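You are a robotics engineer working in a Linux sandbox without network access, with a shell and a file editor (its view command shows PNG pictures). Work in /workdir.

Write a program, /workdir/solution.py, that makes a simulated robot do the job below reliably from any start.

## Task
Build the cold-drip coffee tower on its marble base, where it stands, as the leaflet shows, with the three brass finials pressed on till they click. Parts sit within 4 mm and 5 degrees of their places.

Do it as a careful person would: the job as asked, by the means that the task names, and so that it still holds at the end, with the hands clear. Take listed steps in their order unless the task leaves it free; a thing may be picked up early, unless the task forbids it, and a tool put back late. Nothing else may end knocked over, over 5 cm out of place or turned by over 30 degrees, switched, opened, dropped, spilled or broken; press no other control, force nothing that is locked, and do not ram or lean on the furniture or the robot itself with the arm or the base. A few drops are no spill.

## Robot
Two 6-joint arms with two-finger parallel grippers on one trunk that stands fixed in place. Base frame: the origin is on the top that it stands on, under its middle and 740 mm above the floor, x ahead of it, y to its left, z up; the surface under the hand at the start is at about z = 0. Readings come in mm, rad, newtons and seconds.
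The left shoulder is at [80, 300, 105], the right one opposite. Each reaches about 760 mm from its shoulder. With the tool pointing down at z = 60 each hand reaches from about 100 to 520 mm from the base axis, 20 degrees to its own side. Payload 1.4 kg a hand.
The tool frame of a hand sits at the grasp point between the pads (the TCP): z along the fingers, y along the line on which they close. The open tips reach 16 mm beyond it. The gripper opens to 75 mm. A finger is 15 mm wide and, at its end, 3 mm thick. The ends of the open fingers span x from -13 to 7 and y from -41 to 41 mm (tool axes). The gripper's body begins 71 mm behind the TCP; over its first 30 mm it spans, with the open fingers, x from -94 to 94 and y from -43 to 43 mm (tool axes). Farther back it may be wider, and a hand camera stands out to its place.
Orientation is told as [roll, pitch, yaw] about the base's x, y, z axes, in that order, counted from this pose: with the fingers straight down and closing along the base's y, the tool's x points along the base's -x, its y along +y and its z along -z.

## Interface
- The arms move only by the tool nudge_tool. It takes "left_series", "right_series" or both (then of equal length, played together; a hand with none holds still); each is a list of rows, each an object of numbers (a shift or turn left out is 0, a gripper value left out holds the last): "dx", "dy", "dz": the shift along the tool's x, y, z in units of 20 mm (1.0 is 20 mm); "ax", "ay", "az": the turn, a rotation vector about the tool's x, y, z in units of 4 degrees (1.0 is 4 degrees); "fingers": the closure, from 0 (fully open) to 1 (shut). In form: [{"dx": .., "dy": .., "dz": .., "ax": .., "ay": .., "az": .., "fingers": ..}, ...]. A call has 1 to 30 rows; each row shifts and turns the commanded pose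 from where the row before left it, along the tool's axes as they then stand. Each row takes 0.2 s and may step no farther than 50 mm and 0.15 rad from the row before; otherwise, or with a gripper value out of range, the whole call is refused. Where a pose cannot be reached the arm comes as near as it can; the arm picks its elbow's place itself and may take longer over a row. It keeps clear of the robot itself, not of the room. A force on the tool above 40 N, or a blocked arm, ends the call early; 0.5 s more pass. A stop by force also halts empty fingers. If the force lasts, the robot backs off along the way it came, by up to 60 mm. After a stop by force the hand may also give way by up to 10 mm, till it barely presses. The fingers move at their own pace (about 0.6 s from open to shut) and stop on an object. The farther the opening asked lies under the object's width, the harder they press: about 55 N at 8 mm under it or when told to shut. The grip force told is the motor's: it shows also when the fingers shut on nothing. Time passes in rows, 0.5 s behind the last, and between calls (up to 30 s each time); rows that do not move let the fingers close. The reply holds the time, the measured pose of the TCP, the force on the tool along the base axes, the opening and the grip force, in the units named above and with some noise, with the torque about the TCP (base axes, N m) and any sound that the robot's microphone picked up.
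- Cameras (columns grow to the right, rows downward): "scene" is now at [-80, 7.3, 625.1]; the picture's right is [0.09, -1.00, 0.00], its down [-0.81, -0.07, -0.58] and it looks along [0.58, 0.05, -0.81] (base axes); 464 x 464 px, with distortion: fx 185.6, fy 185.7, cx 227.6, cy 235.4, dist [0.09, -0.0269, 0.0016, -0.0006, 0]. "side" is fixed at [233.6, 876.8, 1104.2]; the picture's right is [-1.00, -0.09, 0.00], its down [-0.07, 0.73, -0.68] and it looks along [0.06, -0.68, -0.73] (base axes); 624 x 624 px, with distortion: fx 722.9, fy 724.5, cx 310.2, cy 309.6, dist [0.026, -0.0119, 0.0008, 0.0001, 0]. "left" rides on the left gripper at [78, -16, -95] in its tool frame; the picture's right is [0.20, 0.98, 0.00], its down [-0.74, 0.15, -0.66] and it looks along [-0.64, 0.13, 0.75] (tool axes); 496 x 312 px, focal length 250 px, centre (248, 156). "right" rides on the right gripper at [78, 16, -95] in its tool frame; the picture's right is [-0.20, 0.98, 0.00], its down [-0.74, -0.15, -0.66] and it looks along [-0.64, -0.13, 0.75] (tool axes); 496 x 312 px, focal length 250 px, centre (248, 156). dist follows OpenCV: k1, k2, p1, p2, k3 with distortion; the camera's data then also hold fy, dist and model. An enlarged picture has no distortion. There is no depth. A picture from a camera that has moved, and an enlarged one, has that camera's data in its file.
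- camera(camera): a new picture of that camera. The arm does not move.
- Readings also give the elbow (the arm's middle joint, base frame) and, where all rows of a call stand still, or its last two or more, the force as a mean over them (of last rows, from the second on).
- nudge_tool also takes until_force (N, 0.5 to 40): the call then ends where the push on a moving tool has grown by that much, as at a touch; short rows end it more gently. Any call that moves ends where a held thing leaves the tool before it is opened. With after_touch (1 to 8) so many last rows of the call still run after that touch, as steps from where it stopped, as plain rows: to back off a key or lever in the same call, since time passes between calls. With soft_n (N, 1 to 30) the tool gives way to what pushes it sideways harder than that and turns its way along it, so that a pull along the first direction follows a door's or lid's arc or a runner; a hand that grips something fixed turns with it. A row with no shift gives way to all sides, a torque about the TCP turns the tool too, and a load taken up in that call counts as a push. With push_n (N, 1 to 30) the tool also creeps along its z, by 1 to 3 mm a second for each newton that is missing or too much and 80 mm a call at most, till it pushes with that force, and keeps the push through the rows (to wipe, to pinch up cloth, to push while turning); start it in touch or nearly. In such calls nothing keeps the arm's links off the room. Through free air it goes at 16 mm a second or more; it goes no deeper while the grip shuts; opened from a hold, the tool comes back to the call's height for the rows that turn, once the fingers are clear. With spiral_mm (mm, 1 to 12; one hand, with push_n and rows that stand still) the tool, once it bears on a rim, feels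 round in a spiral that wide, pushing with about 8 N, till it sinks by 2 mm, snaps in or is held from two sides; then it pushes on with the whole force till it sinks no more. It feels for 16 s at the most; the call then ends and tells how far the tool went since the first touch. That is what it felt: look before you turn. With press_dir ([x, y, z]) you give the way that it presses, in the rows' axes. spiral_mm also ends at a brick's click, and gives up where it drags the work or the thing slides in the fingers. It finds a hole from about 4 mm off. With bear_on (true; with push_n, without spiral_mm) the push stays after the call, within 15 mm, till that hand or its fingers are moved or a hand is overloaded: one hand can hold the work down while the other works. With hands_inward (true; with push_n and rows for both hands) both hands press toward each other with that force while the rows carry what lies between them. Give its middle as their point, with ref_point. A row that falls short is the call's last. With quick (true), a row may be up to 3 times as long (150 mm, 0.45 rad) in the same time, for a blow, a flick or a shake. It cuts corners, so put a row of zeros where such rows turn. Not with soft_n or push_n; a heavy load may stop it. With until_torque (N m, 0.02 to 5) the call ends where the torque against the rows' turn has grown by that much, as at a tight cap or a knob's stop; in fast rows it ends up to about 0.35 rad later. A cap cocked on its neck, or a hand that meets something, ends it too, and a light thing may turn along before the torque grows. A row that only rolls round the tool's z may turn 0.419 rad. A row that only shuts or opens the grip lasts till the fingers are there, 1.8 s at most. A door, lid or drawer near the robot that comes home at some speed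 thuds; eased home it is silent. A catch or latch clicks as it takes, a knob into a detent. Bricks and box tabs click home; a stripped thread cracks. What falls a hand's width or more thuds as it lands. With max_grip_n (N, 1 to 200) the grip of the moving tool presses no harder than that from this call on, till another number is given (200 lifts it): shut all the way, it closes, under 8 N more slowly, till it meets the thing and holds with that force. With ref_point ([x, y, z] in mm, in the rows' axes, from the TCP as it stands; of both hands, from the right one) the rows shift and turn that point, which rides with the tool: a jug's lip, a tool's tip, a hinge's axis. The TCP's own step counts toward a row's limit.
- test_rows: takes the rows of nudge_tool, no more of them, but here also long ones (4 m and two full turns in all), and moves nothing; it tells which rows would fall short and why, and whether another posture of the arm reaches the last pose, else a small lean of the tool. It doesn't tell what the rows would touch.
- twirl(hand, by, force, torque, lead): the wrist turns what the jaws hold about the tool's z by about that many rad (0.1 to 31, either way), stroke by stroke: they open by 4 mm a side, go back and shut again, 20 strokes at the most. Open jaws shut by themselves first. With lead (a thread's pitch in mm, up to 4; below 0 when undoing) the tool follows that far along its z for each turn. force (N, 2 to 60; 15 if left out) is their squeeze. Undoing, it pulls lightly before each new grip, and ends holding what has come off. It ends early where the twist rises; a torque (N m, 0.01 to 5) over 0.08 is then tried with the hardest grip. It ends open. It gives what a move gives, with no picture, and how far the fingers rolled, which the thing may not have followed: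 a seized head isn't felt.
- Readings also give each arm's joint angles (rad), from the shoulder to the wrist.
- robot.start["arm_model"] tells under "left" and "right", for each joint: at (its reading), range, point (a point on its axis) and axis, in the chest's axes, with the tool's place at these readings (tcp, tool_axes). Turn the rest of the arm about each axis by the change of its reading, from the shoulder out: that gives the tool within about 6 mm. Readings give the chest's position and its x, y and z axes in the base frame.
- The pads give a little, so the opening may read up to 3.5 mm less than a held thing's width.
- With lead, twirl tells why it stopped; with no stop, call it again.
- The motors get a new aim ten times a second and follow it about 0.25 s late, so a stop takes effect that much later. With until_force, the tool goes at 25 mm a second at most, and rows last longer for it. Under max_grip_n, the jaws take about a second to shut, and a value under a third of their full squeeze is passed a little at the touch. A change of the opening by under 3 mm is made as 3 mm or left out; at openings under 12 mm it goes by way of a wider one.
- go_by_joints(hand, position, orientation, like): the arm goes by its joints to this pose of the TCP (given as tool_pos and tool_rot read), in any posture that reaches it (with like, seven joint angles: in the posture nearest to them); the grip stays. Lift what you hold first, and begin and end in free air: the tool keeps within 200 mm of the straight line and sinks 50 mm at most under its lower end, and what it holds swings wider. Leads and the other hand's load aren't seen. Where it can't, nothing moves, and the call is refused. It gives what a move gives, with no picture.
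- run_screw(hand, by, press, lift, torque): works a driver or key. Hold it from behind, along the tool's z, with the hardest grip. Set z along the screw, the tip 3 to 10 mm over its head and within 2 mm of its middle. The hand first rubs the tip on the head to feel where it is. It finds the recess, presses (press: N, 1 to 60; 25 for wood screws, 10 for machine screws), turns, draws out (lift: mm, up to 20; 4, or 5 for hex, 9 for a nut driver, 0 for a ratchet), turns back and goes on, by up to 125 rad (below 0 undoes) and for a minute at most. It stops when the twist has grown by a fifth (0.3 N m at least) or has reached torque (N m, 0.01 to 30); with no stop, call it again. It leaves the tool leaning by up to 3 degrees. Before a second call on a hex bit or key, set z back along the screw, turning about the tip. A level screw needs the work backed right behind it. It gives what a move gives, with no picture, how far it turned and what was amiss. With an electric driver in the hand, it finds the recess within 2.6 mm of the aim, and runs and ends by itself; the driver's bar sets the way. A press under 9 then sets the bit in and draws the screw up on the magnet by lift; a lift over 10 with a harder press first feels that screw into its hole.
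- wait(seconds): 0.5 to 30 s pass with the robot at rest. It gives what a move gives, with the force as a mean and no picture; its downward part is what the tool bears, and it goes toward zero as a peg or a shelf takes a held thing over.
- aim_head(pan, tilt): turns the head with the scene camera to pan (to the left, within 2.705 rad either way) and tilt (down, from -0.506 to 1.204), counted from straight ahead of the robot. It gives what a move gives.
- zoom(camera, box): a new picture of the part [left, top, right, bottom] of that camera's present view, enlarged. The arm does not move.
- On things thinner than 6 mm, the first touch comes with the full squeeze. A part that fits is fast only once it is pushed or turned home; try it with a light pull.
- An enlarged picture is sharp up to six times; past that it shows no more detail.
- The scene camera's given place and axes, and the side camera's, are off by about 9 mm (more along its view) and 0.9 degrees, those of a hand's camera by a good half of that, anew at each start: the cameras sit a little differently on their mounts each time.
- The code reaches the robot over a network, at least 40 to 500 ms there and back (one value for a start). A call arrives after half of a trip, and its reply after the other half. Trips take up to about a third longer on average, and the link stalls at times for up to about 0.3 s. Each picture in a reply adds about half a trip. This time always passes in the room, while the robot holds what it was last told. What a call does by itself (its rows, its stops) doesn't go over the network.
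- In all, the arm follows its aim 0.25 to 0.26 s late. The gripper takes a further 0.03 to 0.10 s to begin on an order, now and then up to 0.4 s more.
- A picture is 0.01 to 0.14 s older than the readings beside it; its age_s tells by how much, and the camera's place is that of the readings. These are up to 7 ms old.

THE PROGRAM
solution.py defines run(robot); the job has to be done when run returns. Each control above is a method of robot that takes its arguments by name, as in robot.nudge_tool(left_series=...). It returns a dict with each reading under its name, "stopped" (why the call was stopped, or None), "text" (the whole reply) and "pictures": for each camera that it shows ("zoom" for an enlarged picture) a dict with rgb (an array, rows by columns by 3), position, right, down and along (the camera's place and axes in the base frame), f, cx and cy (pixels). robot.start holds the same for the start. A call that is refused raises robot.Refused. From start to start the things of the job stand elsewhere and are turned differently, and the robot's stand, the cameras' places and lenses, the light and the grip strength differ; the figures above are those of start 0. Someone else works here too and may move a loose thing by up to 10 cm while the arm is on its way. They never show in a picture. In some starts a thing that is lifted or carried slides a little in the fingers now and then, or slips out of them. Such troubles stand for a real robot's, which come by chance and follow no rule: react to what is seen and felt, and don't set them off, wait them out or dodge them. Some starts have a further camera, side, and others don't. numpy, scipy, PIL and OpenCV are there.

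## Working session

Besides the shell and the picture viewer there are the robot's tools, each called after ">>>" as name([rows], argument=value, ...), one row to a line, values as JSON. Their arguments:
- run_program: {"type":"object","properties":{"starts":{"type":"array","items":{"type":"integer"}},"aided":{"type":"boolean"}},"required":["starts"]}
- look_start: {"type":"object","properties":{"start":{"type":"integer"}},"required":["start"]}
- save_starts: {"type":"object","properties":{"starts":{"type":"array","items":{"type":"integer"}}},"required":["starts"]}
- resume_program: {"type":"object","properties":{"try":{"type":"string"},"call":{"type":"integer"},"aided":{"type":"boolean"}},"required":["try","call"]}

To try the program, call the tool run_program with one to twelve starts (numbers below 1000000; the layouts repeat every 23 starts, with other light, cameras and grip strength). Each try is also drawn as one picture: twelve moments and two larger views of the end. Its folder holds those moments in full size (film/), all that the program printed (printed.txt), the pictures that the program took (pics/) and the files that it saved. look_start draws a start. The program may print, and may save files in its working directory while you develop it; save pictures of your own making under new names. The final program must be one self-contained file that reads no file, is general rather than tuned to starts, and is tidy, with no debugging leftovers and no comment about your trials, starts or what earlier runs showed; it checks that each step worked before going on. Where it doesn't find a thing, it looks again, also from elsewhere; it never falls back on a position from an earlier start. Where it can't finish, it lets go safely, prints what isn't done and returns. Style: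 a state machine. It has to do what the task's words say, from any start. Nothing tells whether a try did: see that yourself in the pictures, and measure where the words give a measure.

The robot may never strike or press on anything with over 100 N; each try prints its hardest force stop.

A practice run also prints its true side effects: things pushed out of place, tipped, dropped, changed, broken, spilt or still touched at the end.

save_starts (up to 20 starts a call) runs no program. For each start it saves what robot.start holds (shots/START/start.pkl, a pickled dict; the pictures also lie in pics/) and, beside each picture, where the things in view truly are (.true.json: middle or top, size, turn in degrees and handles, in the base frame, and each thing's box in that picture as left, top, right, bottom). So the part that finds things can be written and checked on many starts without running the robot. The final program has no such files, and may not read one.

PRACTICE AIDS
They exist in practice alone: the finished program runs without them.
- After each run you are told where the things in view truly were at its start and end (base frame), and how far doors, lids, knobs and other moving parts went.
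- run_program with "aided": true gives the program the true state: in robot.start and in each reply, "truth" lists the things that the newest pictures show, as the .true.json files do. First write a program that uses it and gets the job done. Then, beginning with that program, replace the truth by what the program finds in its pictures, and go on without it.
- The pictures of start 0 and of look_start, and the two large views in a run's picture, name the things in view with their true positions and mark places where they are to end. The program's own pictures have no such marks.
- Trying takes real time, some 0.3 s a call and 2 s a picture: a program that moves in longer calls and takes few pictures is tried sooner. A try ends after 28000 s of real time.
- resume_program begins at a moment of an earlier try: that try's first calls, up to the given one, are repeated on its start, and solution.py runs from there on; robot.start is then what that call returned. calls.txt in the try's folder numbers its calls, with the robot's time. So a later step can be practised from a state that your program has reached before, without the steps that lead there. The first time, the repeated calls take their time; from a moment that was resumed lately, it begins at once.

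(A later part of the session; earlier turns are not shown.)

```bash
cd /workdir && cat src/gs_search.py src/h_hands.py
```

```text
# --------------------------------------------------------------------------------------------------- searching

# Mean and spread of log(red / green), log(green / blue) and log(green), taking the mat for a neutral grey.
MATERIALS = {name: np.array(colour, np.float32) for name, colour in {
    'table': [(0.234, 0.295, -0.075), (0.05, 0.06, 0.2)],
    'mat': [(0.01, 0.015, 0.02), (0.03, 0.035, 0.15)],
    'black': [(0, 0, -1.2), (0.09, 0.09, 0.35)],
    'white': [(0.01, 0, 0.45), (0.03, 0.04, 0.15)],
    'steel': [(0, 0.01, -0.3), (0.03, 0.04, 0.2)],
    'oak': [(0.28, 0.45, -0.5), (0.04, 0.06, 0.16)],
    'cork': [(0.34, 0.42, -0.53), (0.06, 0.09, 0.2)],
    'walnut': [(0.28, 0.21, -0.85), (0.06, 0.08, 0.3)],
    'brass': [(0.25, 0.9, -0.15), (0.09, 0.28, 0.42)],
    'amber': [(0.45, 0.73, -0.45), (0.06, 0.18, 0.14)],
    'blue': [(-0.32, -0.25, -0.33), (0.07, 0.06, 0.18)]}.items()}
BACKGROUND = ('table', 'mat', 'black')
VOXEL = 6
SEARCH_LOW, SEARCH_HIGH = np.array([70, -570, 0]), np.array([700, 570, 170])
LEAN = 14 * DEG
COARSE_SHIFTS = np.transpose(grid(np.linspace(-9, 9, 9), np.linspace(-9, 9, 9), [-3, 0, 3, 6]))


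def log_colours(view):
    red, green, blue = np.moveaxis(np.log(cv2.pyrDown(view.picture['rgb']) + np.float32(4)), -1, 0)
    return np.stack([red - green, green - blue, green], -1)


def colour_cast(views):
    """By how much a camera's colours are off, judged by the wooden top that fills much of its views."""
    colours = np.vstack([log_colours(view).reshape(-1, 3) for view in views])
    return np.median(colours[np.abs(colours[:, :2].sum(1) - 0.575) < 0.225], 0) - MATERIALS['table'][0]


def likelihood(colours, material):
    mean, deviation = MATERIALS[material]
    return np.exp(-0.5 * np.sum(np.square((colours - mean) / deviation), -1)) / deviation.prod()


def holder_tops(world, kind):
    """The poses in which a thing of this kind can lie on the holders: it has to be wide and flat."""
    return [world.mat.pose @ pose((*at, HOLDER_TOP)) for at in HOLDERS if kind in (LID, SCREEN)]


class Search:
    """Finds things in a set of views: their colour tells where they may be, and their edges decide."""
    LEAST, SURE = 11.5, 19

    def __init__(self, world, views):
        self.world, self.views = world, views
        self.colours = [log_colours(view) - view.arm.colour_cast for view in views]
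        self.in_sight = [self.uncovered(view) for view in views]
        self.floors = self.floor_points()
        top = np.maximum(SEARCH_HIGH, (self.floors[:, 2].max() + 60) * UP)
        self.shape = tuple(((top - SEARCH_LOW) // VOXEL).astype(int))

    @staticmethod
    def uncovered(view):
        """Where no arm is in the way, for the pixels of log_colours."""
        rows, columns = grid(np.arange(1.5, view.size[1], 4), np.arange(1.5, view.size[0], 4))
        points = view.eye + 300 * view.rays(np.c_[columns, rows])
        covered = view.own_arm.hides(view.eye, points, own=True) | view.other_arm.hides(view.eye, points, own=False)
        return ~covered.reshape(view.size[::-1] // 4).repeat(2, 0).repeat(2, 1)

    def floor_points(self):
        """Where a thing may rest: on the table, on the mat and on the tops of wide, level things."""
        x, y = grid(*(np.arange(low, high, VOXEL) for low, high in zip(SEARCH_LOW[:2], SEARCH_HIGH)))
        points = np.c_[x, y, 0 * x]
        if not self.world.mat:
            return points + MAT_TOP * UP
        local = apply(inverse(self.world.mat.pose), points)[:, None, :2]
        on_mat, *others = ((local > ROOM[1:, 0, :2]) & (local < ROOM[1:, 1, :2])).all(2).T
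        floors = [(points + MAT_TOP * on_mat[:, None] * UP)[~np.any(others, 0)]]
        for thing in self.world.things:
            for _, outer, _, top, *at in thing.kind.tubes[thing.kind.tubes[:, 1] > 50]:
                centre = apply(thing.pose, np.array([[*at, top]]))[0]
                floors.append(points[norm(points[:, :2] - centre[:2]) < outer] + centre * UP)
        return np.vstack(floors)

    def unexplained(self, view):
        """A weight for the pixels of log_colours that is low on the known things."""
        weight = np.ones(view.size[::-1] // 2, np.float32)
        circle = turn(2, np.arange(16) * math.pi / 8)[..., 0]
        for thing in self.world.things:
            for _, outer, bottom, top, x, y in thing.kind.tubes:
                rims = np.vstack([(outer + 3) * circle + [x, y, z] for z in (bottom, top)])
                pixels, depth = view.project(apply(thing.pose, rims))
                if depth.min() > 30:
                    cv2.fillConvexPoly(weight, cv2.convexHull(np.int32(pixels / 2 + 0.5)), 0.06)
        return weight

    def volume(self, material):
        """For each voxel, how much more the views show the material there than round about it."""
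        totals = np.zeros(self.shape + (2,), np.float32)
        for view, colours, in_sight in zip(self.views, self.colours, self.in_sight):
            own, weight = likelihood(colours, material), in_sight * self.unexplained(view)
            others = sum(likelihood(colours, other) for other in BACKGROUND) + 2
            layers = np.dstack([weight * own / (own + others), weight])
            lens = np.c_[view.focal * LEVEL[:, :2] / 2, np.r_[view.centre / 2, 1]] @ view.pose[:3, :3].T
            (x, y, z), corner = VOXEL * lens.T, lens @ (SEARCH_LOW - view.eye)
            found = [cv2.warpPerspective(layers, np.c_[y, x, corner + level * z], self.shape[1::-1],
                                         flags=cv2.INTER_LINEAR | cv2.WARP_INVERSE_MAP)
                     for level in range(self.shape[2])]
            depth = sum(np.float32(k * step[2]) for k, step in zip(np.indices(self.shape, sparse=True), (x, y, z)))
            depth = np.maximum(depth + np.float32(corner[2]), 1e-3)
            totals += np.stack(found, 2) * np.minimum(np.minimum(depth / 80, 350 / depth), 1)[..., None] ** 2
        shares = totals[..., 0] / (totals[..., 1] + 0.7)
        return shares - 0.8 * cv2.blur(shares, (17, 17))

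    def cells(self, points):
        """The flat index into a volume for each of these offsets from its corner."""
        return np.rint(points / VOXEL).astype(int) @ [self.shape[1] * self.shape[2], self.shape[2], 1]

    @staticmethod
    def stances(kind):
        """The poses, over the origin, in which a thing of this kind may rest or lean."""
        leaning = kind.resting(np.full(8, LEAN), np.arange(8) * math.pi / 4)
        return kind.stances(24) if len(kind.spins) > 1 else np.vstack([leaning, kind.stances(24)])

    def free(self, kind, T):
        """Whether a thing at this pose would keep out of the known things."""
        spheres = kind.spheres()
        return all((tube_distances(apply(T, spheres[:, :3]), tube_rows(thing.pose, thing.kind.tubes)).min(1)
                    > 0.2 * spheres[:, 3] - 3).all() for thing in self.world.things)

    def suspects(self, kind, count):
        """Yields for up to count spots, the likeliest first, the poses in which the thing may be there."""
        floors, cells = self.floors, self.cells(self.floors - SEARCH_LOW)
        stances, volume = self.stances(kind), self.volume(kind.coat[0])
        coats = self.cells(apply(stances, kind.coat_points()))
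        matches = np.array([volume.take(coat[:, None] + cells, mode='clip').mean(0) for coat in coats])
        favour = np.where(stances[:, 2, 2, None] > 0.999, 1.4, 1)
        for _ in range(8 * count):
            stance, place = np.unravel_index(np.argmax(matches * favour), matches.shape)
            best, distances = matches[stance, place], norm((floors - floors[place]) * [1, 1, 6])
            if best < 0.08 or not count:
                return
            near = np.flatnonzero(distances < 10 + kind.height / 5)
            places = near[np.argmax(matches[:, near], 1)]
            shares = matches[np.arange(len(stances)), places] / best
            poses = [shifted(stances[i], floors[places[i]]) for i in np.argsort(-shares) if shares[i] > 0.7]
            poses = [T for T in poses if self.free(kind, T)]
            matches[np.ix_(shares > 0.7, distances < 10 + kind.radius / 2)] = 0
            if poses:
                count -= 1
                self.best = best  #dbg
                yield poses

    def sights(self, kind, T, count):
        """The views that show most of a thing at this pose, each with its test for hidden points."""
        sights = [(view, self.world.hidden_test(view)) for view in self.views]
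        sizes = [len(Outline(view, kind, T, hidden, 8)) for view, hidden in sights]
        return [sights[i] for i in np.argsort(sizes)[::-1][:count] if sizes[i] >= max(sizes) / 3 and sizes[i] > 4]

    def trial(self, kind, poses):
        """Fits the thing at one spot. Returns the score of the best fit and its pose."""
        sights, results = self.sights(kind, poses[0], 4), [(0, None)]
        if len(sights) >= min(2, len(self.views)):
            matches = np.array([edge_match(sights, kind, T, COARSE_SHIFTS, 2.2) for T in poses])
            for i in np.argsort(-matches.max(1))[:5]:
                T = shifted(poses[i], COARSE_SHIFTS[np.argmax(matches[i])])
                covariance = spread(3, 7 * DEG)
                first = Outline(sights[0][0], kind, T, sights[0][1])
                start = first.search(covariance / 4) if len(sights) == 1 and len(first) else np.zeros(6)
                fit = fit_edges(sights, kind, T, covariance, start)
                if fit and self.free(kind, T := twist(T, fit.step)):
                    score = np.mean([edge_match([sight], kind, T, FINE_SHIFTS, 0.3).max() for sight in sights])
                    results.append((score, T))
        self.results = sorted((round(r[0]) for r in results), reverse=True)  #dbg
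        return max(results, key=lambda result: result[0])

    def find(self, kind, count):
        """Adds up to count things of this kind to the world and returns them."""
        found, doubtful = [], []

        def accept(score, T):
            if len(found) < count and score > self.LEAST and self.free(kind, T):
                found.append(self.world.add(kind, T, spread(3, 4 * DEG), anchor=self.world.base))
                found[-1].sure = score > self.SURE and kind is not FINIAL

        for top in holder_tops(self.world, kind):
            score, T = self.trial(kind, [top])
            dbg('   holder', kind.name, score)  #dbg
            if score > self.SURE:
                accept(score, T)
        for poses in self.suspects(kind, count + 3 if len(found) < count else 0):
            score, T = self.trial(kind, poses)
            dbg('   trial', kind.name, self.results, 'colour %.2f' % self.best, T is not None and (along(T, kind.height / 2).round(), T[:3, 2]))  #dbg
            if score > self.SURE:
                accept(score, T)
            else:
                doubtful.append((score, T))
            if len(found) == count:
                break
        for score, T in sorted(doubtful, key=lambda result: -result[0]):
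            accept(score, T)
        return found


# ------------------------------------------------------------------------------------------------------ moving

PICTURE_SIZE = np.array([496, 312])
FOCAL_LENGTH = 250
FRICTION_LAG = np.array([0.14, 0.2, 0.17, 0.2, 0.18, 0.2]) * DEG


class Setback(Exception):
    """A step did not go as planned; the job goes on from what is then seen."""


class Hands:
    """Moves the arms, works the fingers and takes pictures; all readings go into the world model."""

    def __init__(self, robot, world):
        self.robot, self.world = robot, world
        self.heard, self.settled = '', False
        for arm in world.arms:
            arm.command = arm.q

    def call(self, control, **arguments):
        reply = getattr(self.robot, control)(**arguments)
        self.settled = control == 'wait'
        self.world.read(reply)
        dbg_call(self, control, arguments, reply)  #dbg
        self.heard += str(reply.get('heard', ''))
        return reply

    def play(self, arm, commands, pause=1, **options):
        """Plays one row for each set of commanded joint angles. Tells whether all of them ran."""
        commands = np.vstack([arm.command, commands])
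        DBG['rows'] = (arm.side, commands)  #dbg
        steps = between(arm.nominal(commands[:-1]), arm.nominal(commands[1:]))
        counts = np.ceil(np.maximum(norm(steps[:, :3]) / 46, norm(steps[:, 3:]) / 0.14) + 1e-9).astype(int)
        legs = [np.linspace(a, b, count + 1)[1:] for a, b, count in zip(commands, commands[1:], counts)]
        poses = arm.nominal(np.vstack([arm.command] + legs))
        steps = between(pose(), inverse(poses[:-1]) @ poses[1:]) / np.repeat([20, 4 * DEG], 3)
        rows = [dict(zip(('dx', 'dy', 'dz', 'ax', 'ay', 'az'), map(float, step))) for step in steps]
        rows += [{'dx': 0.0}] * pause
        for first in range(0, len(rows), 30):
            reply = self.call('nudge_tool', **{f'{arm.side}_series': rows[first:first + 30]}, **options)
            if reply['stopped'] or any('out of reach' in key for key in reply):
                arm.command = arm.q
                return False
        arm.command = commands[-1]
        return True

    def follow(self, arm, way, push=0, learn=0.5):
        """Plays one row for each set of joint angles, with the command ahead by as much as the soft joints trail.

        They trail by their friction, by the sag under a load, which is learnt from where they come to rest, and
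        by what it takes to push down with a force of push.
        """
        onward = way[-1] - np.vstack([arm.q, way])[max(-len(way) - 1, -3)]
        lead = FRICTION_LAG * np.tanh(onward / (0.15 * DEG)) + push * arm.lead_per_newton(way[-1])
        share = np.minimum(np.arange(1, len(way) + 1) / min(len(way), 4), 1)[:, None]
        trail = between(arm.nominal(arm.q), arm.nominal(arm.command))
        done = self.play(arm, arm.displaced(way + share * lead, share * arm.sag + (1 - share) * trail))
        arm.learn_sag(way[-1], done * learn)
        return done

    def go(self, arm, goal):
        if not self.try_to_go(arm, goal):
            raise Setback(f'the {arm.side} arm has no free way')

    def try_to_go(self, arm, goal):
        """Takes the arm, with what it holds, to these joint angles. Tells whether there was a free way.

        The arm cuts corners, so it goes slowly round them and where there is little room.
        """
        load = load_spheres(arm.held.kind, arm.held.local) if arm.held else None
        outside = Obstacles(self.world, arm).clearance(arm.q[None], arm.opening, load)[0] > 0
        obstacles = Obstacles(self.world, arm, wary=outside)

        def clearance(q):
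            return obstacles.clearance(q, arm.opening, load)

        way = route(clearance, arm.q, goal)
        if way is None:
            return False
        way = np.vstack([arm.q, way])
        legs = np.diff(way, axis=0) * JOINT_LEVERS
        bends = np.pad(angle_between(legs[:-1], legs[1:]), 1)
        poses, pace, chosen = arm.nominal(way), np.clip(clearance(way) / (1 + 1.5 * bends), 9, 45), [0]
        for i in range(1, len(way) - 1):
            step = between(poses[chosen[-1]], poses[i + 1])
            limit = min(pace[chosen[-1]:i + 2].min(), 12 + 0.5 * travel(way[i], goal), 12 * len(chosen))
            if norm(step[:3]) + 100 * norm(step[3:]) > limit or norm(step[3:]) > 0.12:
                chosen.append(i)
        if not self.follow(arm, way[chosen[1:] + [-1]]):
            raise Setback(f'the {arm.side} arm was stopped on its way')
        return True

    def park(self, arm):
        if travel(arm.q, REST) > 30:
            self.go(arm, REST)

    def slide(self, arm, T, pace=8, **options):
        """Moves the tool straight to a true pose, by pace mm a row. Tells whether nothing stopped it."""
        step = between(arm.tool(), T)
        count = max(1, math.ceil(norm(step[:3]) / pace), math.ceil(norm(step[3:]) / 0.05))
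        return self.follow(arm, arm.joints(twist(arm.tool(), np.linspace(0, 1, count + 1)[1:, None] * step)), **options)

    def steer(self, arm, T, tolerance, tries=3, pace=8):
        """Slides the tool to a pose, and again for as long as it is off by more than the tolerance."""
        for _ in range(tries):
            error = between(arm.tool(), T)
            dbg('   steer', error[:3].round(1), (error[3:] / DEG).round(1))  #dbg
            if max(norm(error[:2]), abs(error[2]) / 2, norm(error[3:]) / (2 * DEG)) < tolerance:
                break
            if not self.slide(arm, T, pace):
                raise Setback(f'the {arm.side} hand was stopped')

    def set_fingers(self, arm, opening, **options):
        if abs(opening - arm.opening) > 1.5:
            closure = float(np.clip(1 - opening / FULL_OPENING, 0, 1))
            self.call('nudge_tool', **{f'{arm.side}_series': [{'fingers': closure}]}, **options)

    def picture(self, arm, points=None):
        """A view from the arm's camera: all of it, or enlarged to what frames the points."""
        if not self.settled:
            self.call('wait', seconds=0.5)
        box = None if points is None else framing(apply(inverse(arm.camera.pose), points))
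        if box:
            picture = self.robot.zoom(camera=arm.side, box=box)['pictures']['zoom']
        else:
            picture = self.robot.camera(camera=arm.side)['pictures'][arm.side]
        DBG['calls'] += 1  #dbg
        return View(arm, self.world.other(arm), self.world.readings, picture)


def framing(points):
    """The box of a hand camera's picture that frames points given in its axes; None if that is nearly all of it."""
    pixels = PICTURE_SIZE / 2 + FOCAL_LENGTH * points[:, :2] / np.maximum(points[:, 2:], 20)
    low, high = np.clip([pixels.min(0), pixels.max(0)], 0, PICTURE_SIZE)
    share = max(((high - low) / PICTURE_SIZE).max(), 0.2)
    if share > 0.9:
        return None
    half = share * PICTURE_SIZE / 2
    middle = np.clip((low + high) / 2, half, PICTURE_SIZE - half)
    return np.r_[middle - half, middle + half].clip(0).tolist()


def load_spheres(kind, local):
    spheres = kind.spheres()
    return np.c_[apply(local, spheres[:, :3]), spheres[:, 3]]
```

```bash
cd /workdir && cat src/i_grasps.py src/j_eyes.py
```

```text
# ------------------------------------------------------------------------------------------------------ grasps

SLANT_STEP = 5 * DEG
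SLANTS = np.arange(-180 * DEG, 179 * DEG, SLANT_STEP)
SPINS = np.arange(0, 359 * DEG, 15 * DEG)
HOVER = 14
STAND_OFF = 40


@dataclass
class Handling:
    """How a kind of part is handled.

    grips are (height on its axis, width there, mm toward the fingertips, mm off its axis), the best one first.
    depth is how far it goes into its seat and proud how far short of that it may stop, squeeze the force of the grip,
    room the gap at each open finger, leeway and fall how far it may be tilted and above its seat when it is let go,
    period the spin after which it fits again, and press the most force that it may take to snap it home.
    """
    grips: list
    depth: float
    proud: float = 2.5
    squeeze: float = 200
    room: float = 8
    leeway: float = 0
    fall: float = 0
    period: float = SPINS[1]
    press: float = 0

    @property
    def opening(self):
        return min(self.grips[0][1] + 2 * self.room, FULL_OPENING)

    @property
    def rise(self):
        return min(self.depth, 35) + HOVER

    def holds(self, opening):
        """Whether shut fingers that read this opening have the part by its grip."""
        return -7 < opening - self.grips[0][1] < 4


POST_HANDLING = Handling([(height, 18.6, 3, 0) for height in (58, 75, 92)], depth=11)
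HANDLING = {
    CARAFE: Handling([(80, 52.6, 5, 0)], depth=3, squeeze=30, room=10),
    LONG_POST: POST_HANDLING,
    SHORT_POST: POST_HANDLING,
    SHELF: Handling([(8, 57, 8, 47), (8, 57, 8, -47)], depth=PIN_LENGTH, room=7.5, period=120 * DEG),
    CUP: Handling([(70, 56, 0, 0)], depth=STEP, squeeze=30, room=9),
    FILTER: Handling([(42, 14, 9, 0)], depth=52.5, room=5, fall=4),
    SCREEN: Handling([(21, 30, 9, 0)], depth=5),
    FINIAL: Handling([(17, 22, 8, 0), (17, 22, 11.5, 0)], depth=11, proud=4.5, room=6.5, press=26),
    TANK: Handling([(68, 56, 0, 0), (88, 56, 0, 0)], depth=STEP, squeeze=30, room=9),
    LID: Handling([(26.5, 19.6, 8, 0)], depth=7, proud=4, leeway=16 * DEG),
}


def putting_by(kind):
    """The handling for setting a part down on its way; it may be tilted so far that its far end drops a little."""
    leeway = min(math.atan(11 / max(kind.radius, kind.height / 2)), 21 * DEG)
    return replace(HANDLING[kind], depth=0, proud=8, leeway=leeway, fall=0, period=SPINS[1], press=0)


@dataclass
class Plan:
    """One arm's way to move a part: grasp is the tool's pose in the part's frame; rest is a stop on the way."""
    cost: float = np.inf
    arm: Arm = None
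    part: Body = None
    grasp: np.ndarray = None
    rest: np.ndarray = None


def cheapest(plans):
    """The best of the plans, or None if none of them can be done."""
    return min((plan for plan in plans if np.isfinite(plan.cost)), key=lambda plan: plan.cost, default=None)


def grasp_poses(kind):
    """The tool's poses in a part's frame, by grip, slant and spin, and what each grip and slant costs."""
    grips = np.array(HANDLING[kind].grips, float)
    height, _, pad, offset = grips.T
    centres, tips = pose(np.c_[0 * pad, offset, height]), pose(-pad[:, None] * UP)
    grasps = centres[:, None] @ pose(R=turn(1, -SLANTS) @ DOWNWARD) @ tips[:, None]
    costs = 0.4 * np.abs(SLANTS - 45 * DEG) + 0.25 * np.arange(len(grips))[:, None] * (offset[:, None] == 0)
    return pose(R=turn(2, SPINS)) @ grasps[:, :, None], costs


def stance_costs(obstacles, tools, opening, rise, press=0):
    """What it costs the arm to work at these tool poses, rise mm above them and pressing down; inf where it can't."""
    arm, shape, tools = obstacles.arm, tools.shape[:-2], tools.reshape(-1, 4, 4)
    costs = np.full(len(tools), np.inf)
    q = arm.joints(tools)
    lead = press * arm.lead_per_newton(q) if press else 0 * q
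    room = np.min([slack(q), slack(arm.joints(shifted(tools, rise * UP))), slack(q + lead) + 0.04], 0)
    lowest = apply(tools, arm.bulk[:, :3])[..., 2] - arm.bulk[:, 3]
    able = np.flatnonzero((room > 0.025) & (lowest.min(1) > 0))
    if len(able):
        fingers, rest = obstacles.gaps(q[able], opening, wariness=SELF_MARGIN)
        cost = (0.04 / (room[able] - 0.01) + 1.5 * np.exp(-fingers / 3) + 3 * np.exp(-rest / 10)
                + 0.15 * np.sum(q[able, 4:] ** 2, 1) + 0.06 * q[able, 4] ** 8 + 2 * np.abs(lead[able]).max(1))
        costs[able] = np.where((fingers > -1) & (rest > 2), cost, np.inf)
    return costs.reshape(shape)


def station(world, arm, part, T, wanted=None, press=0):
    """The stance costs for all grasps of a part at this pose, or for the wanted grips and slants alone."""
    handling, (grasps, _) = HANDLING[part.kind], grasp_poses(part.kind)
    costs = np.full(grasps.shape[:3], np.inf)
    wanted = np.ones(grasps.shape[:2], bool) if wanted is None else wanted
    if wanted.any():
        obstacles = Obstacles(world, arm, {part: T}, parked=True, wary=False)
        costs[wanted] = stance_costs(obstacles, T @ grasps[wanted], handling.opening, handling.rise, press)
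    return costs


def arrival(world, arm, part, seat, handling):
    """What it costs to bring a part in each grasp to a seat: it may be spun on the way, and tilted a little."""
    costs = station(world, arm, part, shifted(seat, handling.fall * UP), press=handling.press)
    costs = np.min([np.roll(costs, k, 2) for k in range(0, len(SPINS), round(handling.period / SPINS[1]))], 0)
    reach = int(handling.leeway / SLANT_STEP)
    return np.min([np.roll(costs, k, 1) + 0.5 * abs(k) for k in range(-reach, reach + 1)], 0)


def best_grasp(world, arm, part, onward, failed, rest=None):
    """The plan for the grasp that costs least, with what it costs onward; grasps like the failed ones cost more."""
    grasps, preference = grasp_poses(part.kind)
    costs = onward + preference[..., None] + station(world, arm, part, part.pose, np.isfinite(onward).any(2))
    for plan in failed:
        if plan.arm is arm and plan.part is part:
            costs += 0.7 * np.exp(-np.square(angle_between(grasps[..., :3, 2], plan.grasp[:3, 2]) / (20 * DEG)))
    index = np.unravel_index(np.argmin(costs), costs.shape)
    return Plan(costs[index], arm, part, grasps[index], rest)


def plan_move(world, parts, seat, failed):
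    """The cheapest way to bring one of these parts, all of one kind, straight to the seat; None if there is none."""
    plans = []
    for arm in world.arms:
        onward = arrival(world, arm, parts[0], seat, HANDLING[parts[0].kind])
        plans += [best_grasp(world, arm, part, onward, failed) for part in parts]
    return cheapest(plans)


def resting_places(world, part):
    """Poses in which a part can be put by: at free spots of the table and on empty holders."""
    kind, site = part.kind, world.mat.pose
    taken = np.vstack([tube_rows(thing.pose, thing.kind.tubes) for thing in world.things if thing is not part])
    spots = np.transpose(grid(np.arange(-230, 100, 15), np.arange(-345, 346, 15)))
    off_mat = np.maximum(ROOM[1, 0, :2] - spots, spots - ROOM[1, 1, :2]).max(1)
    spots = apply(site, np.c_[spots, -MAT_TOP * (off_mat > 0)])
    room = np.minimum(tube_distances(spots + 20 * UP, taken).min(1), 2 * np.abs(off_mat)).clip(None, 110)
    places = []
    for handy in ((230, 0, 0), (330, 250, 0), (330, -250, 0)):
        best = np.argmax(room - 0.3 * norm(spots - handy))
        if room[best] > max(kind.radius, kind.height / 2) + 10:
            places += list(shifted(kind.stances(8), spots[best]))
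    return places + [top for top in holder_tops(world, kind) if tube_distances(along(top, 8)[None], taken).min() > 22]


def stopovers(world, part, seat):
    """Yields the resting places for a part, each with what it costs to take it on from there to its seat."""
    onward = {arm: arrival(world, arm, part, seat, HANDLING[part.kind]) for arm in world.arms}
    for rest in resting_places(world, part):
        yield rest, min((costs + station(world, arm, part, rest, np.isfinite(costs).any(2))).min()
                        for arm, costs in onward.items())


def plan_detour(world, part, seat, failed):
    """The cheapest way to put a part by so that a new grasp takes it to its seat; None if there is none."""
    handling = putting_by(part.kind)
    return cheapest(best_grasp(world, arm, part, cost + arrival(world, arm, part, rest, handling), failed, rest)
                    for rest, cost in stopovers(world, part, seat) if np.isfinite(cost) for arm in world.arms)


def plan_placing(world, arm, seat, handling):
    """What it costs the arm to set what it holds on a seat, and the best pose for it, seen from the seat."""
    part, R = arm.held, seat[:3, :3]
    reach = int(handling.leeway / (2 * DEG))
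    spins, tilts = grid(np.arange(0, 359 * DEG, handling.period), np.arange(-reach, reach + 1) * 2 * DEG)
    turns = turn(2, spins) @ rotation(tilts[:, None] * unit(part.local[1, :3] * [1, 1, 0]))
    lifts = (part.kind.foot_height(angle_between((R @ turns)[..., 2], UP))
             - part.kind.foot_height(angle_between(R[:, 2], UP)))
    fits = pose(lifts[:, None] * R[2], turns)
    tools = shifted(seat @ fits, handling.fall * UP) @ inverse(part.local)
    costs = stance_costs(Obstacles(world, arm, parked=True, wary=False), tools, arm.opening + handling.room,
                         handling.depth - handling.fall + HOVER / 2, handling.press)
    costs += 0.15 * np.abs(tilts) / DEG
    return costs.min(), fits[np.argmin(costs)]


def plan_putting_by(world, plan, seat):
    """The plan changed so that what its arm holds is set down, best where it can be taken on; None if it can't be."""
    handling = putting_by(plan.part.kind)
    return cheapest(replace(plan, cost=min(cost, 30) + plan_placing(world, plan.arm, rest, handling)[0], rest=rest)
                    for rest, cost in stopovers(world, plan.part, seat))


def stand_off(world, arm, tool, opening):
    """A pose from which the open hand comes to this pose of the tool, or to which it leaves, on a free line."""
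    angles = np.arange(-60, 61, 15) * DEG
    ways = np.outer(np.sin(angles), tool[:3, 0]) - np.outer(np.cos(angles), tool[:3, 2])
    lengths = np.array([0.15, 0.3, 0.5, 0.75, 1]) * STAND_OFF
    poses = shifted(tool, ways[:, None] * lengths[:, None])
    q = arm.joints(poses.reshape(-1, 4, 4))
    gaps = Obstacles(world, arm, wary=False).gaps(q, opening, wariness=SELF_MARGIN)
    fingers, rest = np.reshape(gaps, (2, len(ways), -1))
    costs = (np.sum(np.exp(-fingers / 3) + 2 * np.exp(-rest / 8), 1) + 0.1 * np.abs(angles)
             + 100 * np.maximum(0.04 - slack(q), 0).reshape(len(ways), -1).max(1))
    return poses[np.argmin(costs), -1]


# ----------------------------------------------------------------------------------------------------- looking

KIT = {SHELF: 2, TANK: 1, CUP: 1, LONG_POST: 3, SHORT_POST: 3, CARAFE: 1, LID: 1, FILTER: 1, SCREEN: 1, FINIAL: 3}
# Spots on the table that the left camera looks at in a survey; the right one takes their mirror images.
SURVEY_SPOTS = [(420, 20), (420, 20), (520, 200), (480, 380), (480, 380), (300, 380), (220, 200), (220, -60)]


def frame_round(kind, poses, margin):
    """Points that a picture has to frame to show a thing at all these poses with a margin."""
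    spheres = kind.spheres()
    points = apply(np.array(poses), spheres[:, :3]).reshape(-1, 1, 3)
    return (points + (margin + spheres[:, 3].max()) * np.r_[LEVEL, -LEVEL]).reshape(-1, 3)


class Eyes:
    """Aims the hand cameras and brings what they see into the world model."""

    def __init__(self, hands):
        self.hands, self.world = hands, hands.world
        self.aims = []

    def missing(self):
        """How many parts of each kind have not been found."""
        counts = {kind: count - sum(thing.kind is kind for thing in self.world.things) for kind, count in KIT.items()}
        return {kind: count for kind, count in counts.items() if count}

    def aim(self, arm, spot, size, distance, elevation, unlike=(), spared=()):
        """Takes the camera to where it sees a spot from another side than before. Tells whether it got there."""
        for _ in range(3):
            earlier = [eye for aimed, eye in self.aims if norm(aimed - spot) < 30][-3:]
            q = viewpoint(self.world, arm, spot, size, distance, elevation, [*unlike, *earlier], dict.fromkeys(spared))
            if q is None:
                break
            self.aims.append((spot, (arm.tool(q) @ arm.camera.local)[:3, 3]))
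            if self.hands.try_to_go(arm, q):
                self.hands.set_fingers(arm, FULL_OPENING)
                return True
        return False

    def look(self, arm, things, points=None, leeway=None):
        """Takes a picture and measures the things in it. Returns the support for each that shows."""
        view = self.hands.picture(arm, points)
        supports = self.world.observe(view, things, leeway)
        dbg_view(self.world, view, things, supports)  #dbg
        return supports

    def nearest_arm(self, spot):
        """The arm that is to look at a spot, with the other one out of its way."""
        arm = min(self.world.arms, key=lambda arm: norm(arm.foot[:3, 3] - spot) + CHANCE.uniform(0, 120))
        self.hands.park(self.world.other(arm))
        return arm

    def survey(self):
        """Looks over the whole table with both arms for the base and for all parts that are missing."""
        world, views = self.world, []
        world.uncharted = [PARTS_ANYWHERE]
        for arm in world.arms:
            self.hands.park(world.other(arm))
            views += [self.hands.picture(arm) for x, y in SURVEY_SPOTS
                      if self.aim(arm, np.array([x, arm.sign * y, 20]), 100, 310, 52 * DEG)]
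        dbg_views(views)  #dbg
        if not world.base:
            self.calibrate(views)
            self.find_base(views)
        self.search(views)
        world.uncharted = []

    def calibrate(self, views):
        """Learns each camera's colour cast, and its place on the hand from the fingers, which all its views share."""
        for arm in self.world.arms:
            own = [view for view in views if view.arm is arm]
            if len(own) < 3:
                raise Setback(f'the {arm.side} camera has too few views')
            arm.colour_cast = colour_cast(own)
            blend = dict(own[0].picture, rgb=np.mean([view.picture['rgb'] for view in own], 0))
            if not self.world.measure_fingers(View(arm, self.world.other(arm), None, blend)):
                raise Setback(f'the {arm.side} camera does not make out its fingers')

    def find_base(self, views):
        """Finds the marble base by its colour and rim, then its pins; the mat lies square under it."""
        world = self.world
        for view in world.revisit(views):
            view.pose = view.arm.camera.pose
        search = Search(world, views)
        for poses in search.suspects(BARE_BASE, 4):
            T = pose(poses[0][:3, 3])
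            sights = search.sights(BARE_BASE, T, 5)
            fits = [world.fit(view, BARE_BASE, T, [], spread(20, 3 * DEG)) for view, _ in sights]
            dbg('   base?', T[:3, 3], [fit and round(fit.support, 2) for fit in fits])  #dbg
            if sum(fit.support > 0.66 for fit in fits if fit) > 2:
                break
        else:
            raise Setback('the marble base is not in sight')
        world.base = base = world.add(BARE_BASE, T, spread(20, 0.05 * DEG, 0.5, 2 * DEG))
        for view in world.revisit([view for view, _ in sights] + views):
            world.measure(view, base)
        world.mat = world.add(MAT, pose(base.pose[:3, 3]), spread(3, 0.01 * DEG, 0.1, 1 * DEG), anchor=base)
        for view in world.revisit(views):
            world.observe(view, [base, world.mat])
        spun = base.pose @ pose(R=turn(2, FINE_SPINS))
        matches = [sum(edge_match([sight], BASE, T, FINE_SHIFTS, 1).max() for sight in sights) for T in spun]
        base.kind, base.local = BASE, spun[np.argmax(matches)]
        dbg('   base', base.pose[:3, 3], 'spin', np.argmax(matches) * 2 - 60, np.round(np.max(matches) - np.percentile(matches, [90, 50]), 2))  #dbg
        for view in world.revisit(view for view, _ in sights):
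            world.observe(view, [base, world.mat])

    def search(self, views):
        """Finds the missing parts in the views and measures them there."""
        world = self.world
        for view in world.revisit(views):
            world.lock(view)
        search = Search(world, views)
        found = [thing for kind, count in self.missing().items() for thing in search.find(kind, count)]
        for view in world.revisit(views):
            supports = world.observe(view, found)
            dbg_view(world, view, found, supports)  #dbg
        return found

    def search_round(self, box):
        """Looks from three sides for what has gone astray in an uncharted box."""
        spot = box.mean(0) + 20 * UP
        arm = self.nearest_arm(spot)
        views = [self.hands.picture(arm) for _ in range(3) if self.aim(arm, spot, 160, 290, 55 * DEG)]
        dbg_views(views)  #dbg
        if views:
            self.search(views)

    def inspect(self, thing):
        """Takes a close look at a thing to tell how it lies; it is lost if that doesn't show it."""
        world, kind = self.world, thing.kind
        arm = self.nearest_arm(thing.middle)
        if not self.aim(arm, thing.middle, max(kind.height, 2 * kind.radius), 190, 50 * DEG, spared=[thing]):
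            thing.sure = True
            return
        self.look(arm, [])
        view = self.hands.picture(arm, frame_round(kind, [thing.pose], 22))
        dbg_views([view])  #dbg
        world.lose(thing)
        for thing in Search(world, [view]).find(kind, 1):
            world.measure(view, thing)
            dbg_view(world, view, [thing], {})  #dbg
            thing.sure = True
            world.uncharted.pop()
```

```bash
cd /workdir && cat src/k_job.py
```

```text
# --------------------------------------------------------------------------------------------------------- job

MOST_SETBACKS = 10
ABSENT = 0.48
GIVE_PER_NEWTON = 0.35
SLIP = spread(4.5, 7 * DEG, 10)
NUDGE = spread(6, 6 * DEG, 3)
ROCKING_PUSHES = (0.75, 1.5, 3, 4.5, 6)


@dataclass(eq=False)
class Step:
    """A step of the leaflet: a part of this kind goes to this point of the parts that the carrying steps placed."""
    name: str
    kind: Kind
    carriers: list
    point: tuple
    part: Body = None
    setbacks: int = 0
    failed: list = field(default_factory=list)

    def seat(self):
        """The pose that the part is to have: level, and turned to the pins where several parts carry it."""
        points = np.array([apply(step.part.pose, np.array([self.point], float))[0] for step in self.carriers])
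        spokes = (points - points.mean(0)) @ [1, 1j, 0]
        spin = np.angle(np.vdot(np.array(PINS) @ [1, 1j], spokes)) if len(points) > 1 else 0
        return pose(points.mean(0), turn(2, spin))

    def fits(self, part):
        """Whether a part sits well in this step's place."""
        seat = self.seat()
        return (norm(part.middle - along(seat, self.kind.height / 2)) < 3.2
                and angle_between(part.pose[:3, 2], UP) < 4 * DEG)

    def below(self):
        """The steps that carry this one, and those that carry them."""
        return self.carriers + [step for carrier in self.carriers for step in carrier.below()]


def leaflet(base):
    """The steps in their order."""
    base = Step('base', BASE, [], (), base)
    carafe = Step('carafe', CARAFE, [base], (0, 0, BASE_TOP))
    long_posts = [Step(f'long post {i + 1}', LONG_POST, [base], (*pin, BASE_TOP)) for i, pin in enumerate(PINS)]
    lower = Step('lower shelf', SHELF, long_posts, (0, 0, LONG_POST.height - PIN_LENGTH))
    cup = Step('brew cup', CUP, [lower], (0, 0, SHELF_TOP - STEP))
    disc = Step('filter disc', FILTER, [cup], (0, 0, CUP.height - HANDLING[FILTER].depth))
    screen = Step('drip screen', SCREEN, [cup], (0, 0, CUP.height - HANDLING[SCREEN].depth))
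    short_posts = [Step(f'short post {i + 1}', SHORT_POST, [below], (0, 0, LONG_POST.height - PIN_LENGTH + SHELF_TOP))
                   for i, below in enumerate(long_posts)]
    upper = Step('upper shelf', SHELF, short_posts, (0, 0, SHORT_POST.height - PIN_LENGTH))
    finials = [Step(f'finial {i + 1}', FINIAL, [below], (0, 0, SHORT_POST.height - PIN_LENGTH + SHELF_TOP))
               for i, below in enumerate(short_posts)]
    tank = Step('water tank', TANK, [upper], (0, 0, SHELF_TOP - STEP))
    lid = Step('lid', LID, [tank], (0, 0, TANK.height - HANDLING[LID].depth))
    return [carafe, long_posts[0], long_posts[2], long_posts[1], lower, cup, disc, screen, *short_posts, upper,
            *finials, tank, lid]


class State(Enum):
    RISE = auto()
    SURVEY = auto()
    CHOOSE = auto()
    FIND = auto()
    REACH = auto()
    GRASP = auto()
    CARRY = auto()
    SEAT = auto()
    PRESS = auto()
    RELEASE = auto()
    CHECK = auto()
    RECOVER = auto()
    LET_GO = auto()
    WITHDRAW = auto()
    END = auto()


GIVING_UP = {State.LET_GO: State.WITHDRAW, State.WITHDRAW: State.END}


class Job:
    """The state machine. Each state is the method of that name and returns the next; a setback leads to RECOVER."""

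    def __init__(self, robot):
        self.robot, self.world = robot, World(robot.start)
        self.hands = Hands(robot, self.world)
        self.eyes = Eyes(self.hands)
        self.step = Step('survey', None, [], ())
        self.steps, self.plan, self.fit = [], None, None
        self.empty_sag = self.laden_sag = None

    def run(self, state=State.RISE):
        while state is not State.END:
            dbg_state(self, state)  #dbg
            try:
                state = getattr(self, state.name.lower())()
            except (Setback, self.robot.Refused) as setback:
                print(f'{self.step.name}: {setback}')
                dbg('SETBACK', self.step.name, setback)  #dbg
                self.step.setbacks += 1
                state = State.RECOVER if self.step.setbacks < 2 * MOST_SETBACKS else GIVING_UP.get(state, State.LET_GO)
        undone = [step.name for step in self.steps if not step.part] if self.steps else ['the whole tower']
        print('Not done: ' + ', '.join(undone) if undone else 'The tower is built.')

    @property
    def handling(self):
        return HANDLING[self.step.kind] if self.plan.rest is None else putting_by(self.step.kind)

    def goal(self):
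        return self.step.seat() if self.plan.rest is None else self.plan.rest

    def target(self, height):
        """The tool's pose that has the part so high over its goal."""
        return shifted(self.goal() @ self.fit, height * UP) @ inverse(self.plan.part.local)

    def offset(self):
        return between(self.goal() @ self.fit, self.plan.part.pose)

    def loose_parts(self):
        placed = [step.part for step in self.steps]
        return [thing for thing in self.world.things if thing.kind in KIT and thing not in placed]

    def landmarks(self):
        """The things that show where the goal is, the one that bears the part first."""
        if self.plan.rest is not None:
            return [self.world.mat]
        steps = self.step.below() + [step for step in self.steps if step.kind is SHELF and step.part]
        parts = [step.part for step in steps if along(step.part.pose, step.kind.height)[2] > self.goal()[2, 3] - 125]
        return list(dict.fromkeys(parts))

    def watch(self, leeway, own=True):
        """Measures the part and its goal with the cameras of both arms. Returns the part's support in each view."""
        arm, part = self.plan.arm, self.plan.part
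        things, frame = self.landmarks() + [part], frame_round(part.kind, [part.pose, self.goal()], 25)
        cameras = [(arm, None)] * own + [(self.world.other(arm), frame)]
        looks = [self.eyes.look(camera, things, points, {part: leeway}) for camera, points in cameras]
        dbg('   offset', dbg_twist(self.goal() @ self.fit, part.pose), 'F', arm.force, 'doubt %.2f' % self.world.doubt(part, things[0]))  #dbg
        surroundings = [support for look in looks for thing, support in look.items() if thing is not part]
        if len(surroundings) > 1 and np.mean(surroundings) < ABSENT:
            raise Setback('what is to bear the part is not as it was')
        return [look[part] for look in looks if part in look]

    def post_observer(self, height):
        """Takes the idle arm's camera to a new view of the spot so high over the goal."""
        arm, part = self.plan.arm, self.plan.part
        return self.eyes.aim(self.world.other(arm), self.goal()[:3, 3] + height * UP, max(2 * part.kind.radius, 40),
                             200, 35 * DEG, [arm.camera.pose[:3, 3]], [part])

    def confirm(self, test, leeway):
        """Like watch, but from two more sides if the part shows badly or fails the test."""
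        supports = self.watch(leeway)
        for _ in range(2):
            if max(supports, default=0) >= self.world.LEAST_SUPPORT and test():
                break
            self.world.loosen(self.plan.part, leeway / 9)
            if self.post_observer(self.plan.part.kind.height / 2):
                supports += self.watch(leeway, own=False)
        return supports

    def rise(self):
        """Lifts the hands from among the parts."""
        for arm in self.world.arms:
            self.hands.set_fingers(arm, 30)
            if not self.hands.slide(arm, arm.foot @ pose((325, 0, 235), turn(1, -33 * DEG) @ DOWNWARD), 14):
                raise Setback(f'the {arm.side} hand was stopped as it rose')
        return State.SURVEY

    def survey(self):
        """Finds the base and the parts, and looks again from other sides while some are missing."""
        for _ in range(3):
            self.eyes.survey()
            if not self.eyes.missing():
                break
        self.steps = leaflet(self.world.base)
        return State.CHOOSE

    def choose(self):
        """Takes the next step of the leaflet and plans which arm takes which part, and how."""
        world, step = self.world, next((step for step in self.steps if not step.part), None)
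        if step is None or step.setbacks >= MOST_SETBACKS:
            return State.WITHDRAW
        self.step, self.plan = step, None
        parts = [thing for thing in self.loose_parts() if thing.kind is step.kind]
        if world.uncharted or not parts or not all(thing.sure for thing in world.things):
            return State.FIND
        leaning = [part for part in parts if 5 * DEG < angle_between(part.pose[:3, 2], UP) < 30 * DEG]
        self.plan = (leaning and plan_move(world, leaning, step.seat(), step.failed)
                     or plan_move(world, parts, step.seat(), step.failed)
                     or cheapest(filter(None, (plan_detour(world, part, step.seat(), step.failed) for part in parts))))
        if not self.plan:
            for part in parts:
                part.sure = False
            raise Setback('no grasp serves')
        dbg(step.name, self.plan.arm.side, 'cost', round(self.plan.cost, 1), 'slant', round(math.atan2(-self.plan.grasp[2, 0], -self.plan.grasp[2, 2]) / DEG), 'from', self.plan.part.middle.round(), self.plan.part.pose[:3, 2], 'rest', self.plan.rest is not None and self.plan.rest[:3, 2:].T)  #dbg
        return State.REACH

    def find(self):
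        """Looks for a lost part round its last place, at a doubtful one closely, or else over the whole table."""
        world = self.world
        doubtful = [thing for thing in world.things if not thing.sure]
        if world.uncharted:
            self.step.setbacks += 1
            self.eyes.search_round(world.uncharted[-1])
            world.uncharted.pop()
            if self.eyes.missing() and not world.uncharted:
                self.eyes.survey()
        elif doubtful:
            self.eyes.inspect(doubtful[0])
        else:
            self.step.setbacks += 2
            self.eyes.survey()
        return State.CHOOSE

    def reach(self):
        """Brings the open hand up to the part, and sees that it and its neighbours are still there."""
        world, arm, part = self.world, self.plan.arm, self.plan.part
        opening, expected = HANDLING[part.kind].opening, part.pose
        self.hands.park(world.other(arm))
        self.hands.set_fingers(arm, min(opening, arm.opening))
        self.hands.go(arm, arm.joints(stand_off(world, arm, part.pose @ self.plan.grasp, opening)))
        world.loosen(part, spread(2, 1 * DEG, 0.5))
        near = [thing for thing in world.things if norm(thing.middle - part.middle) < 110 + thing.kind.radius]
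        supports = self.eyes.look(arm, list(dict.fromkeys(near + self.loose_parts())), leeway={part: NUDGE})
        for thing in self.loose_parts():
            thing.sure = supports.get(thing, 1) >= ABSENT
        if supports.get(part, 1) < ABSENT:
            world.lose(part)
            raise Setback('the part is not where it was')
        if supports.get(part, 1) < world.LEAST_SUPPORT:
            part.sure = False
            raise Setback('the part does not lie as it did')
        if norm(between(expected, part.pose)[3:]) > 15 * DEG:
            raise Setback('the part is turned otherwise than it seemed')
        self.hands.set_fingers(arm, opening)
        return State.GRASP

    def grasp(self):
        """Closes in on the part, grips it, lifts it and measures how it sits in the hand."""
        world, hands, arm, part = self.world, self.hands, self.plan.arm, self.plan.part
        handling, tool = HANDLING[part.kind], part.pose @ self.plan.grasp
        start = stand_off(world, arm, tool, arm.opening)
        hands.steer(arm, start, 3, 2)
        hands.steer(arm, twist(start, 0.6 * between(start, tool)), 1, 1)
        if self.eyes.look(arm, [part]).get(part, 1) < ABSENT:
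            part.sure = False
            hands.slide(arm, start)
            raise Setback('the part is not between the fingers')
        hands.steer(arm, part.pose @ self.plan.grasp, 1, 3, 6)
        hands.set_fingers(arm, 0, max_grip_n=handling.squeeze)
        dbg('   gap', arm.opening, 'for', handling.grips[0][1])  #dbg
        if not handling.holds(arm.opening):
            part.sure = False
            hands.set_fingers(arm, handling.opening)
            hands.slide(arm, start)
            raise Setback('the fingers have missed the part')
        local = inverse(arm.tool()) @ part.pose
        world.put(part, shifted(local, [0, -(local @ self.plan.grasp)[1, 3], 0]), spread(1.5, 2 * DEG), holder=arm)
        arm.held = part
        self.empty_sag = self.laden_sag = arm.sag
        hands.steer(arm, shifted(arm.tool(), handling.rise * UP), 2.5, 3, 6)
        self.laden_sag = arm.sag
        self.eyes.look(arm, [part], leeway={part: SLIP})
        dbg('   in hand', dbg_twist(inverse(self.plan.grasp), part.local), 'gap', arm.opening)  #dbg
        return State.CARRY

    def carry(self):
        """Brings the part over its goal, and has the idle arm look on until both are known well."""
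        world, arm, part = self.world, self.plan.arm, self.plan.part
        cost, self.fit = plan_placing(world, arm, self.goal(), self.handling)
        if np.isinf(cost):
            self.put_by()
            return State.CARRY
        self.hands.park(world.other(arm))
        self.hands.go(arm, arm.joints(self.target(self.handling.depth + HOVER)))
        world.loosen(part, spread(1, 1.5 * DEG))
        self.eyes.look(arm, self.landmarks() + [part], leeway={part: SLIP})
        for _ in range(3 if self.plan.rest is None else 0):
            if self.post_observer(self.handling.depth + HOVER):
                supports = self.watch(SLIP, own=False)
                if max(supports, default=0) >= world.LEAST_SUPPORT and world.doubt(part, self.landmarks()[0]) < 0.9:
                    break
        return State.SEAT

    def put_by(self):
        """Changes the plan so that the part in the hand is set down for a new grasp."""
        plan = plan_putting_by(self.world, self.plan, self.step.seat())
        if not plan:
            raise Setback('the part cannot be set down as it is held')
        self.plan = plan

    def seat(self):
        """Lowers the part into its seat; where it catches, it is rocked under a light push."""
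        hands, arm, handling = self.hands, self.plan.arm, self.handling
        hands.steer(arm, self.target(handling.depth + 6), 1, 2)
        self.watch(SLIP)
        hands.steer(arm, self.target(handling.depth + 3), 0.6, 4)
        hands.heard = ''
        height, pushes, push = self.lower(), iter(ROCKING_PUSHES), None
        while height > handling.fall + handling.proud:
            push = next(pushes, None)
            if not push:
                raise Setback('the part does not go into its place')
            height = self.rock(height, push)
        if push:
            hands.slide(arm, self.target(height), push=0.3, learn=0)
        self.world.strain(arm)

        def seated():
            offset = self.offset()
            return max(norm(offset[:2]), offset[2] - handling.fall) < handling.proud + 1

        self.confirm(seated, SLIP)
        if not seated():
            raise Setback('the part is not in its place')
        return State.PRESS if handling.press else State.RELEASE

    def lower(self):
        """Goes down, in short steps at the seat's mouth, till the part is home or stays behind. Returns its height."""
        arm, handling = self.plan.arm, self.handling
        aim = height = self.offset()[2]
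        while height > handling.fall + 0.8 and height - aim < 7:
            aim = min(aim, height) - min(5 if height > handling.depth - 4 else 12, height - handling.fall + 3)
            if not self.hands.slide(arm, self.target(aim), 3, learn=0):
                raise Setback('the hand was stopped as it lowered the part')
            height = self.offset()[2]
            dbg('   aim %.1f' % aim, 'reads', dbg_twist(self.goal() @ self.fit, self.plan.part.pose), 'F', arm.force)  #dbg
            arm.learn_sag(arm.joints(self.target(height)), 0.3)
        return height

    def rock(self, height, push):
        """Circles the part under a push for as long as it sinks. Returns its height.

        On the seat's mouth a light push lets it slide in wide circles; farther in, its chamfers guide it.
        """
        arm, a = self.plan.arm, np.arange(22) * math.pi / 3
        circles = np.sin(a / 7)[:, None] * np.c_[np.cos(a), np.sin(a), 0 * a]
        before = np.inf
        while self.handling.fall + 0.8 < height < before - 1.5:
            width = 3 + 4 * push if push < 2 and height > self.handling.depth - 2 else 2 + push / 2
            way = arm.joints(shifted(self.target(height), width * circles))
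            if not self.hands.follow(arm, way, push=push, learn=0):
                raise Setback('the hand was stopped as it rocked the part')
            before, height = height, self.offset()[2] + GIVE_PER_NEWTON * push
            dbg('   push', push, 'reads', dbg_twist(self.goal() @ self.fit, self.plan.part.pose), 'F', arm.force)  #dbg
        return height

    def press(self):
        """Pushes a finial straight down in short pulses, harder each time, until it is heard to click."""
        arm = self.plan.arm
        for rows, force in enumerate(np.linspace(19, self.handling.press, 3), 2):
            q = arm.joints(self.target(self.offset()[2]))
            forces = np.r_[4, 8, 10, np.full(rows, force), 10, 5, 2]
            self.hands.play(arm, arm.displaced(q + forces[:, None] * arm.lead_per_newton(q), arm.sag))
            dbg('   press', force, self.hands.heard, 'reads', dbg_twist(self.goal() @ self.fit, self.plan.part.pose), 'F', arm.force)  #dbg
            if 'snap' in self.hands.heard:
                self.step.part = self.plan.part
                return State.RELEASE
        raise Setback('the finial does not click')

    def release(self):
        """Takes the strain off the arm, opens the fingers and backs off."""
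        world, arm, part = self.world, self.plan.arm, self.plan.part
        arm.sag = self.empty_sag
        self.hands.slide(arm, self.target(self.offset()[2] - 1), learn=0)
        self.hands.set_fingers(arm, self.handling.opening)
        arm.held = None
        settled = self.goal() @ pose(R=self.fit[:3, :3] @ alignment(UP, self.fit[2, :3]))
        world.put(part, settled, spread(1.5, 1.5 * DEG, 3, 0.5 * DEG), anchor=self.landmarks()[0])
        world.strain(arm)
        if not self.hands.slide(arm, stand_off(world, arm, arm.tool(), arm.opening), 6):
            raise Setback('the hand was stopped as it left the part')
        return State.CHECK

    def check(self):
        """Sees whether the part sits in its place; if not, it counts as a loose part again."""
        part = self.plan.part
        if self.plan.rest is not None:
            part.sure = max(self.watch(NUDGE), default=0) > 0.72
            self.step.setbacks += 1
            return State.CHOOSE
        supports = self.confirm(lambda: self.step.fits(part), NUDGE)
        if not self.step.part:
            if max(supports, default=1) < ABSENT:
                self.world.lose(part)
                raise Setback('the part has not stayed in its place')
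            if not self.step.fits(part):
                raise Setback('the part sits askew')
        self.step.part = part
        self.eyes.aims.clear()
        return State.CHOOSE

    def recover(self):
        """After a setback: a part that is still in the hand is lifted clear and tried again, or put by."""
        if not self.steps:
            return State.SURVEY if self.step.setbacks < MOST_SETBACKS else State.WITHDRAW
        if not self.plan:
            return State.CHOOSE
        world, arm, part = self.world, self.plan.arm, self.plan.part
        self.step.failed.append(self.plan)
        if not arm.held:
            return State.CHOOSE
        self.hands.call('wait', seconds=1)
        if arm.opening < 3:
            print(f'{self.step.name}: the part has slipped out of the fingers')
            arm.held, arm.sag = None, self.empty_sag
            world.lose(part)
            return State.CHOOSE
        arm.sag = self.laden_sag
        world.strain(arm)
        world.loosen(part, SLIP / 4)
        self.hands.slide(arm, shifted(arm.tool(), self.clearing_lift() * UP), 5, learn=0)
        self.eyes.look(arm, [part], leeway={part: SLIP})
        if self.step.setbacks % 3 == 0 or self.step.setbacks >= MOST_SETBACKS:
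            self.put_by()
        return State.CARRY

    def clearing_lift(self):
        """How far the part in the hand has to rise to be clear of its goal."""
        rise = self.handling.depth + HOVER - (self.plan.part.pose - self.goal())[2, 3]
        return max(rise, 8) if norm((self.plan.part.pose - self.goal())[:2, 3]) < 30 else 8

    def let_go(self):
        """Gives up: a part that is still in a hand is lowered till it touches something, and let go there."""
        for arm in self.world.arms:
            if arm.held:
                aim = arm.tool()
                while (arm.tool() - aim)[2, 3] < 12:
                    aim = shifted(aim, -10 * UP)
                    if not self.hands.slide(arm, aim, 4, learn=0):
                        break
                self.hands.slide(arm, arm.tool(), learn=0)
                self.hands.set_fingers(arm, HANDLING[arm.held.kind].opening)
                self.world.put(arm.held, arm.held.pose, NUDGE)
                arm.held, arm.sag = None, self.empty_sag
                self.hands.slide(arm, stand_off(self.world, arm, arm.tool(), arm.opening), 6)
        return State.WITHDRAW

    def withdraw(self):
        """Takes both hands clear of the tower."""
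        for arm in sorted(self.world.arms, key=lambda arm: bool(self.plan) and arm is self.plan.arm):
            self.hands.park(arm)
        return State.END


def run(robot):
    Job(robot).run()
```

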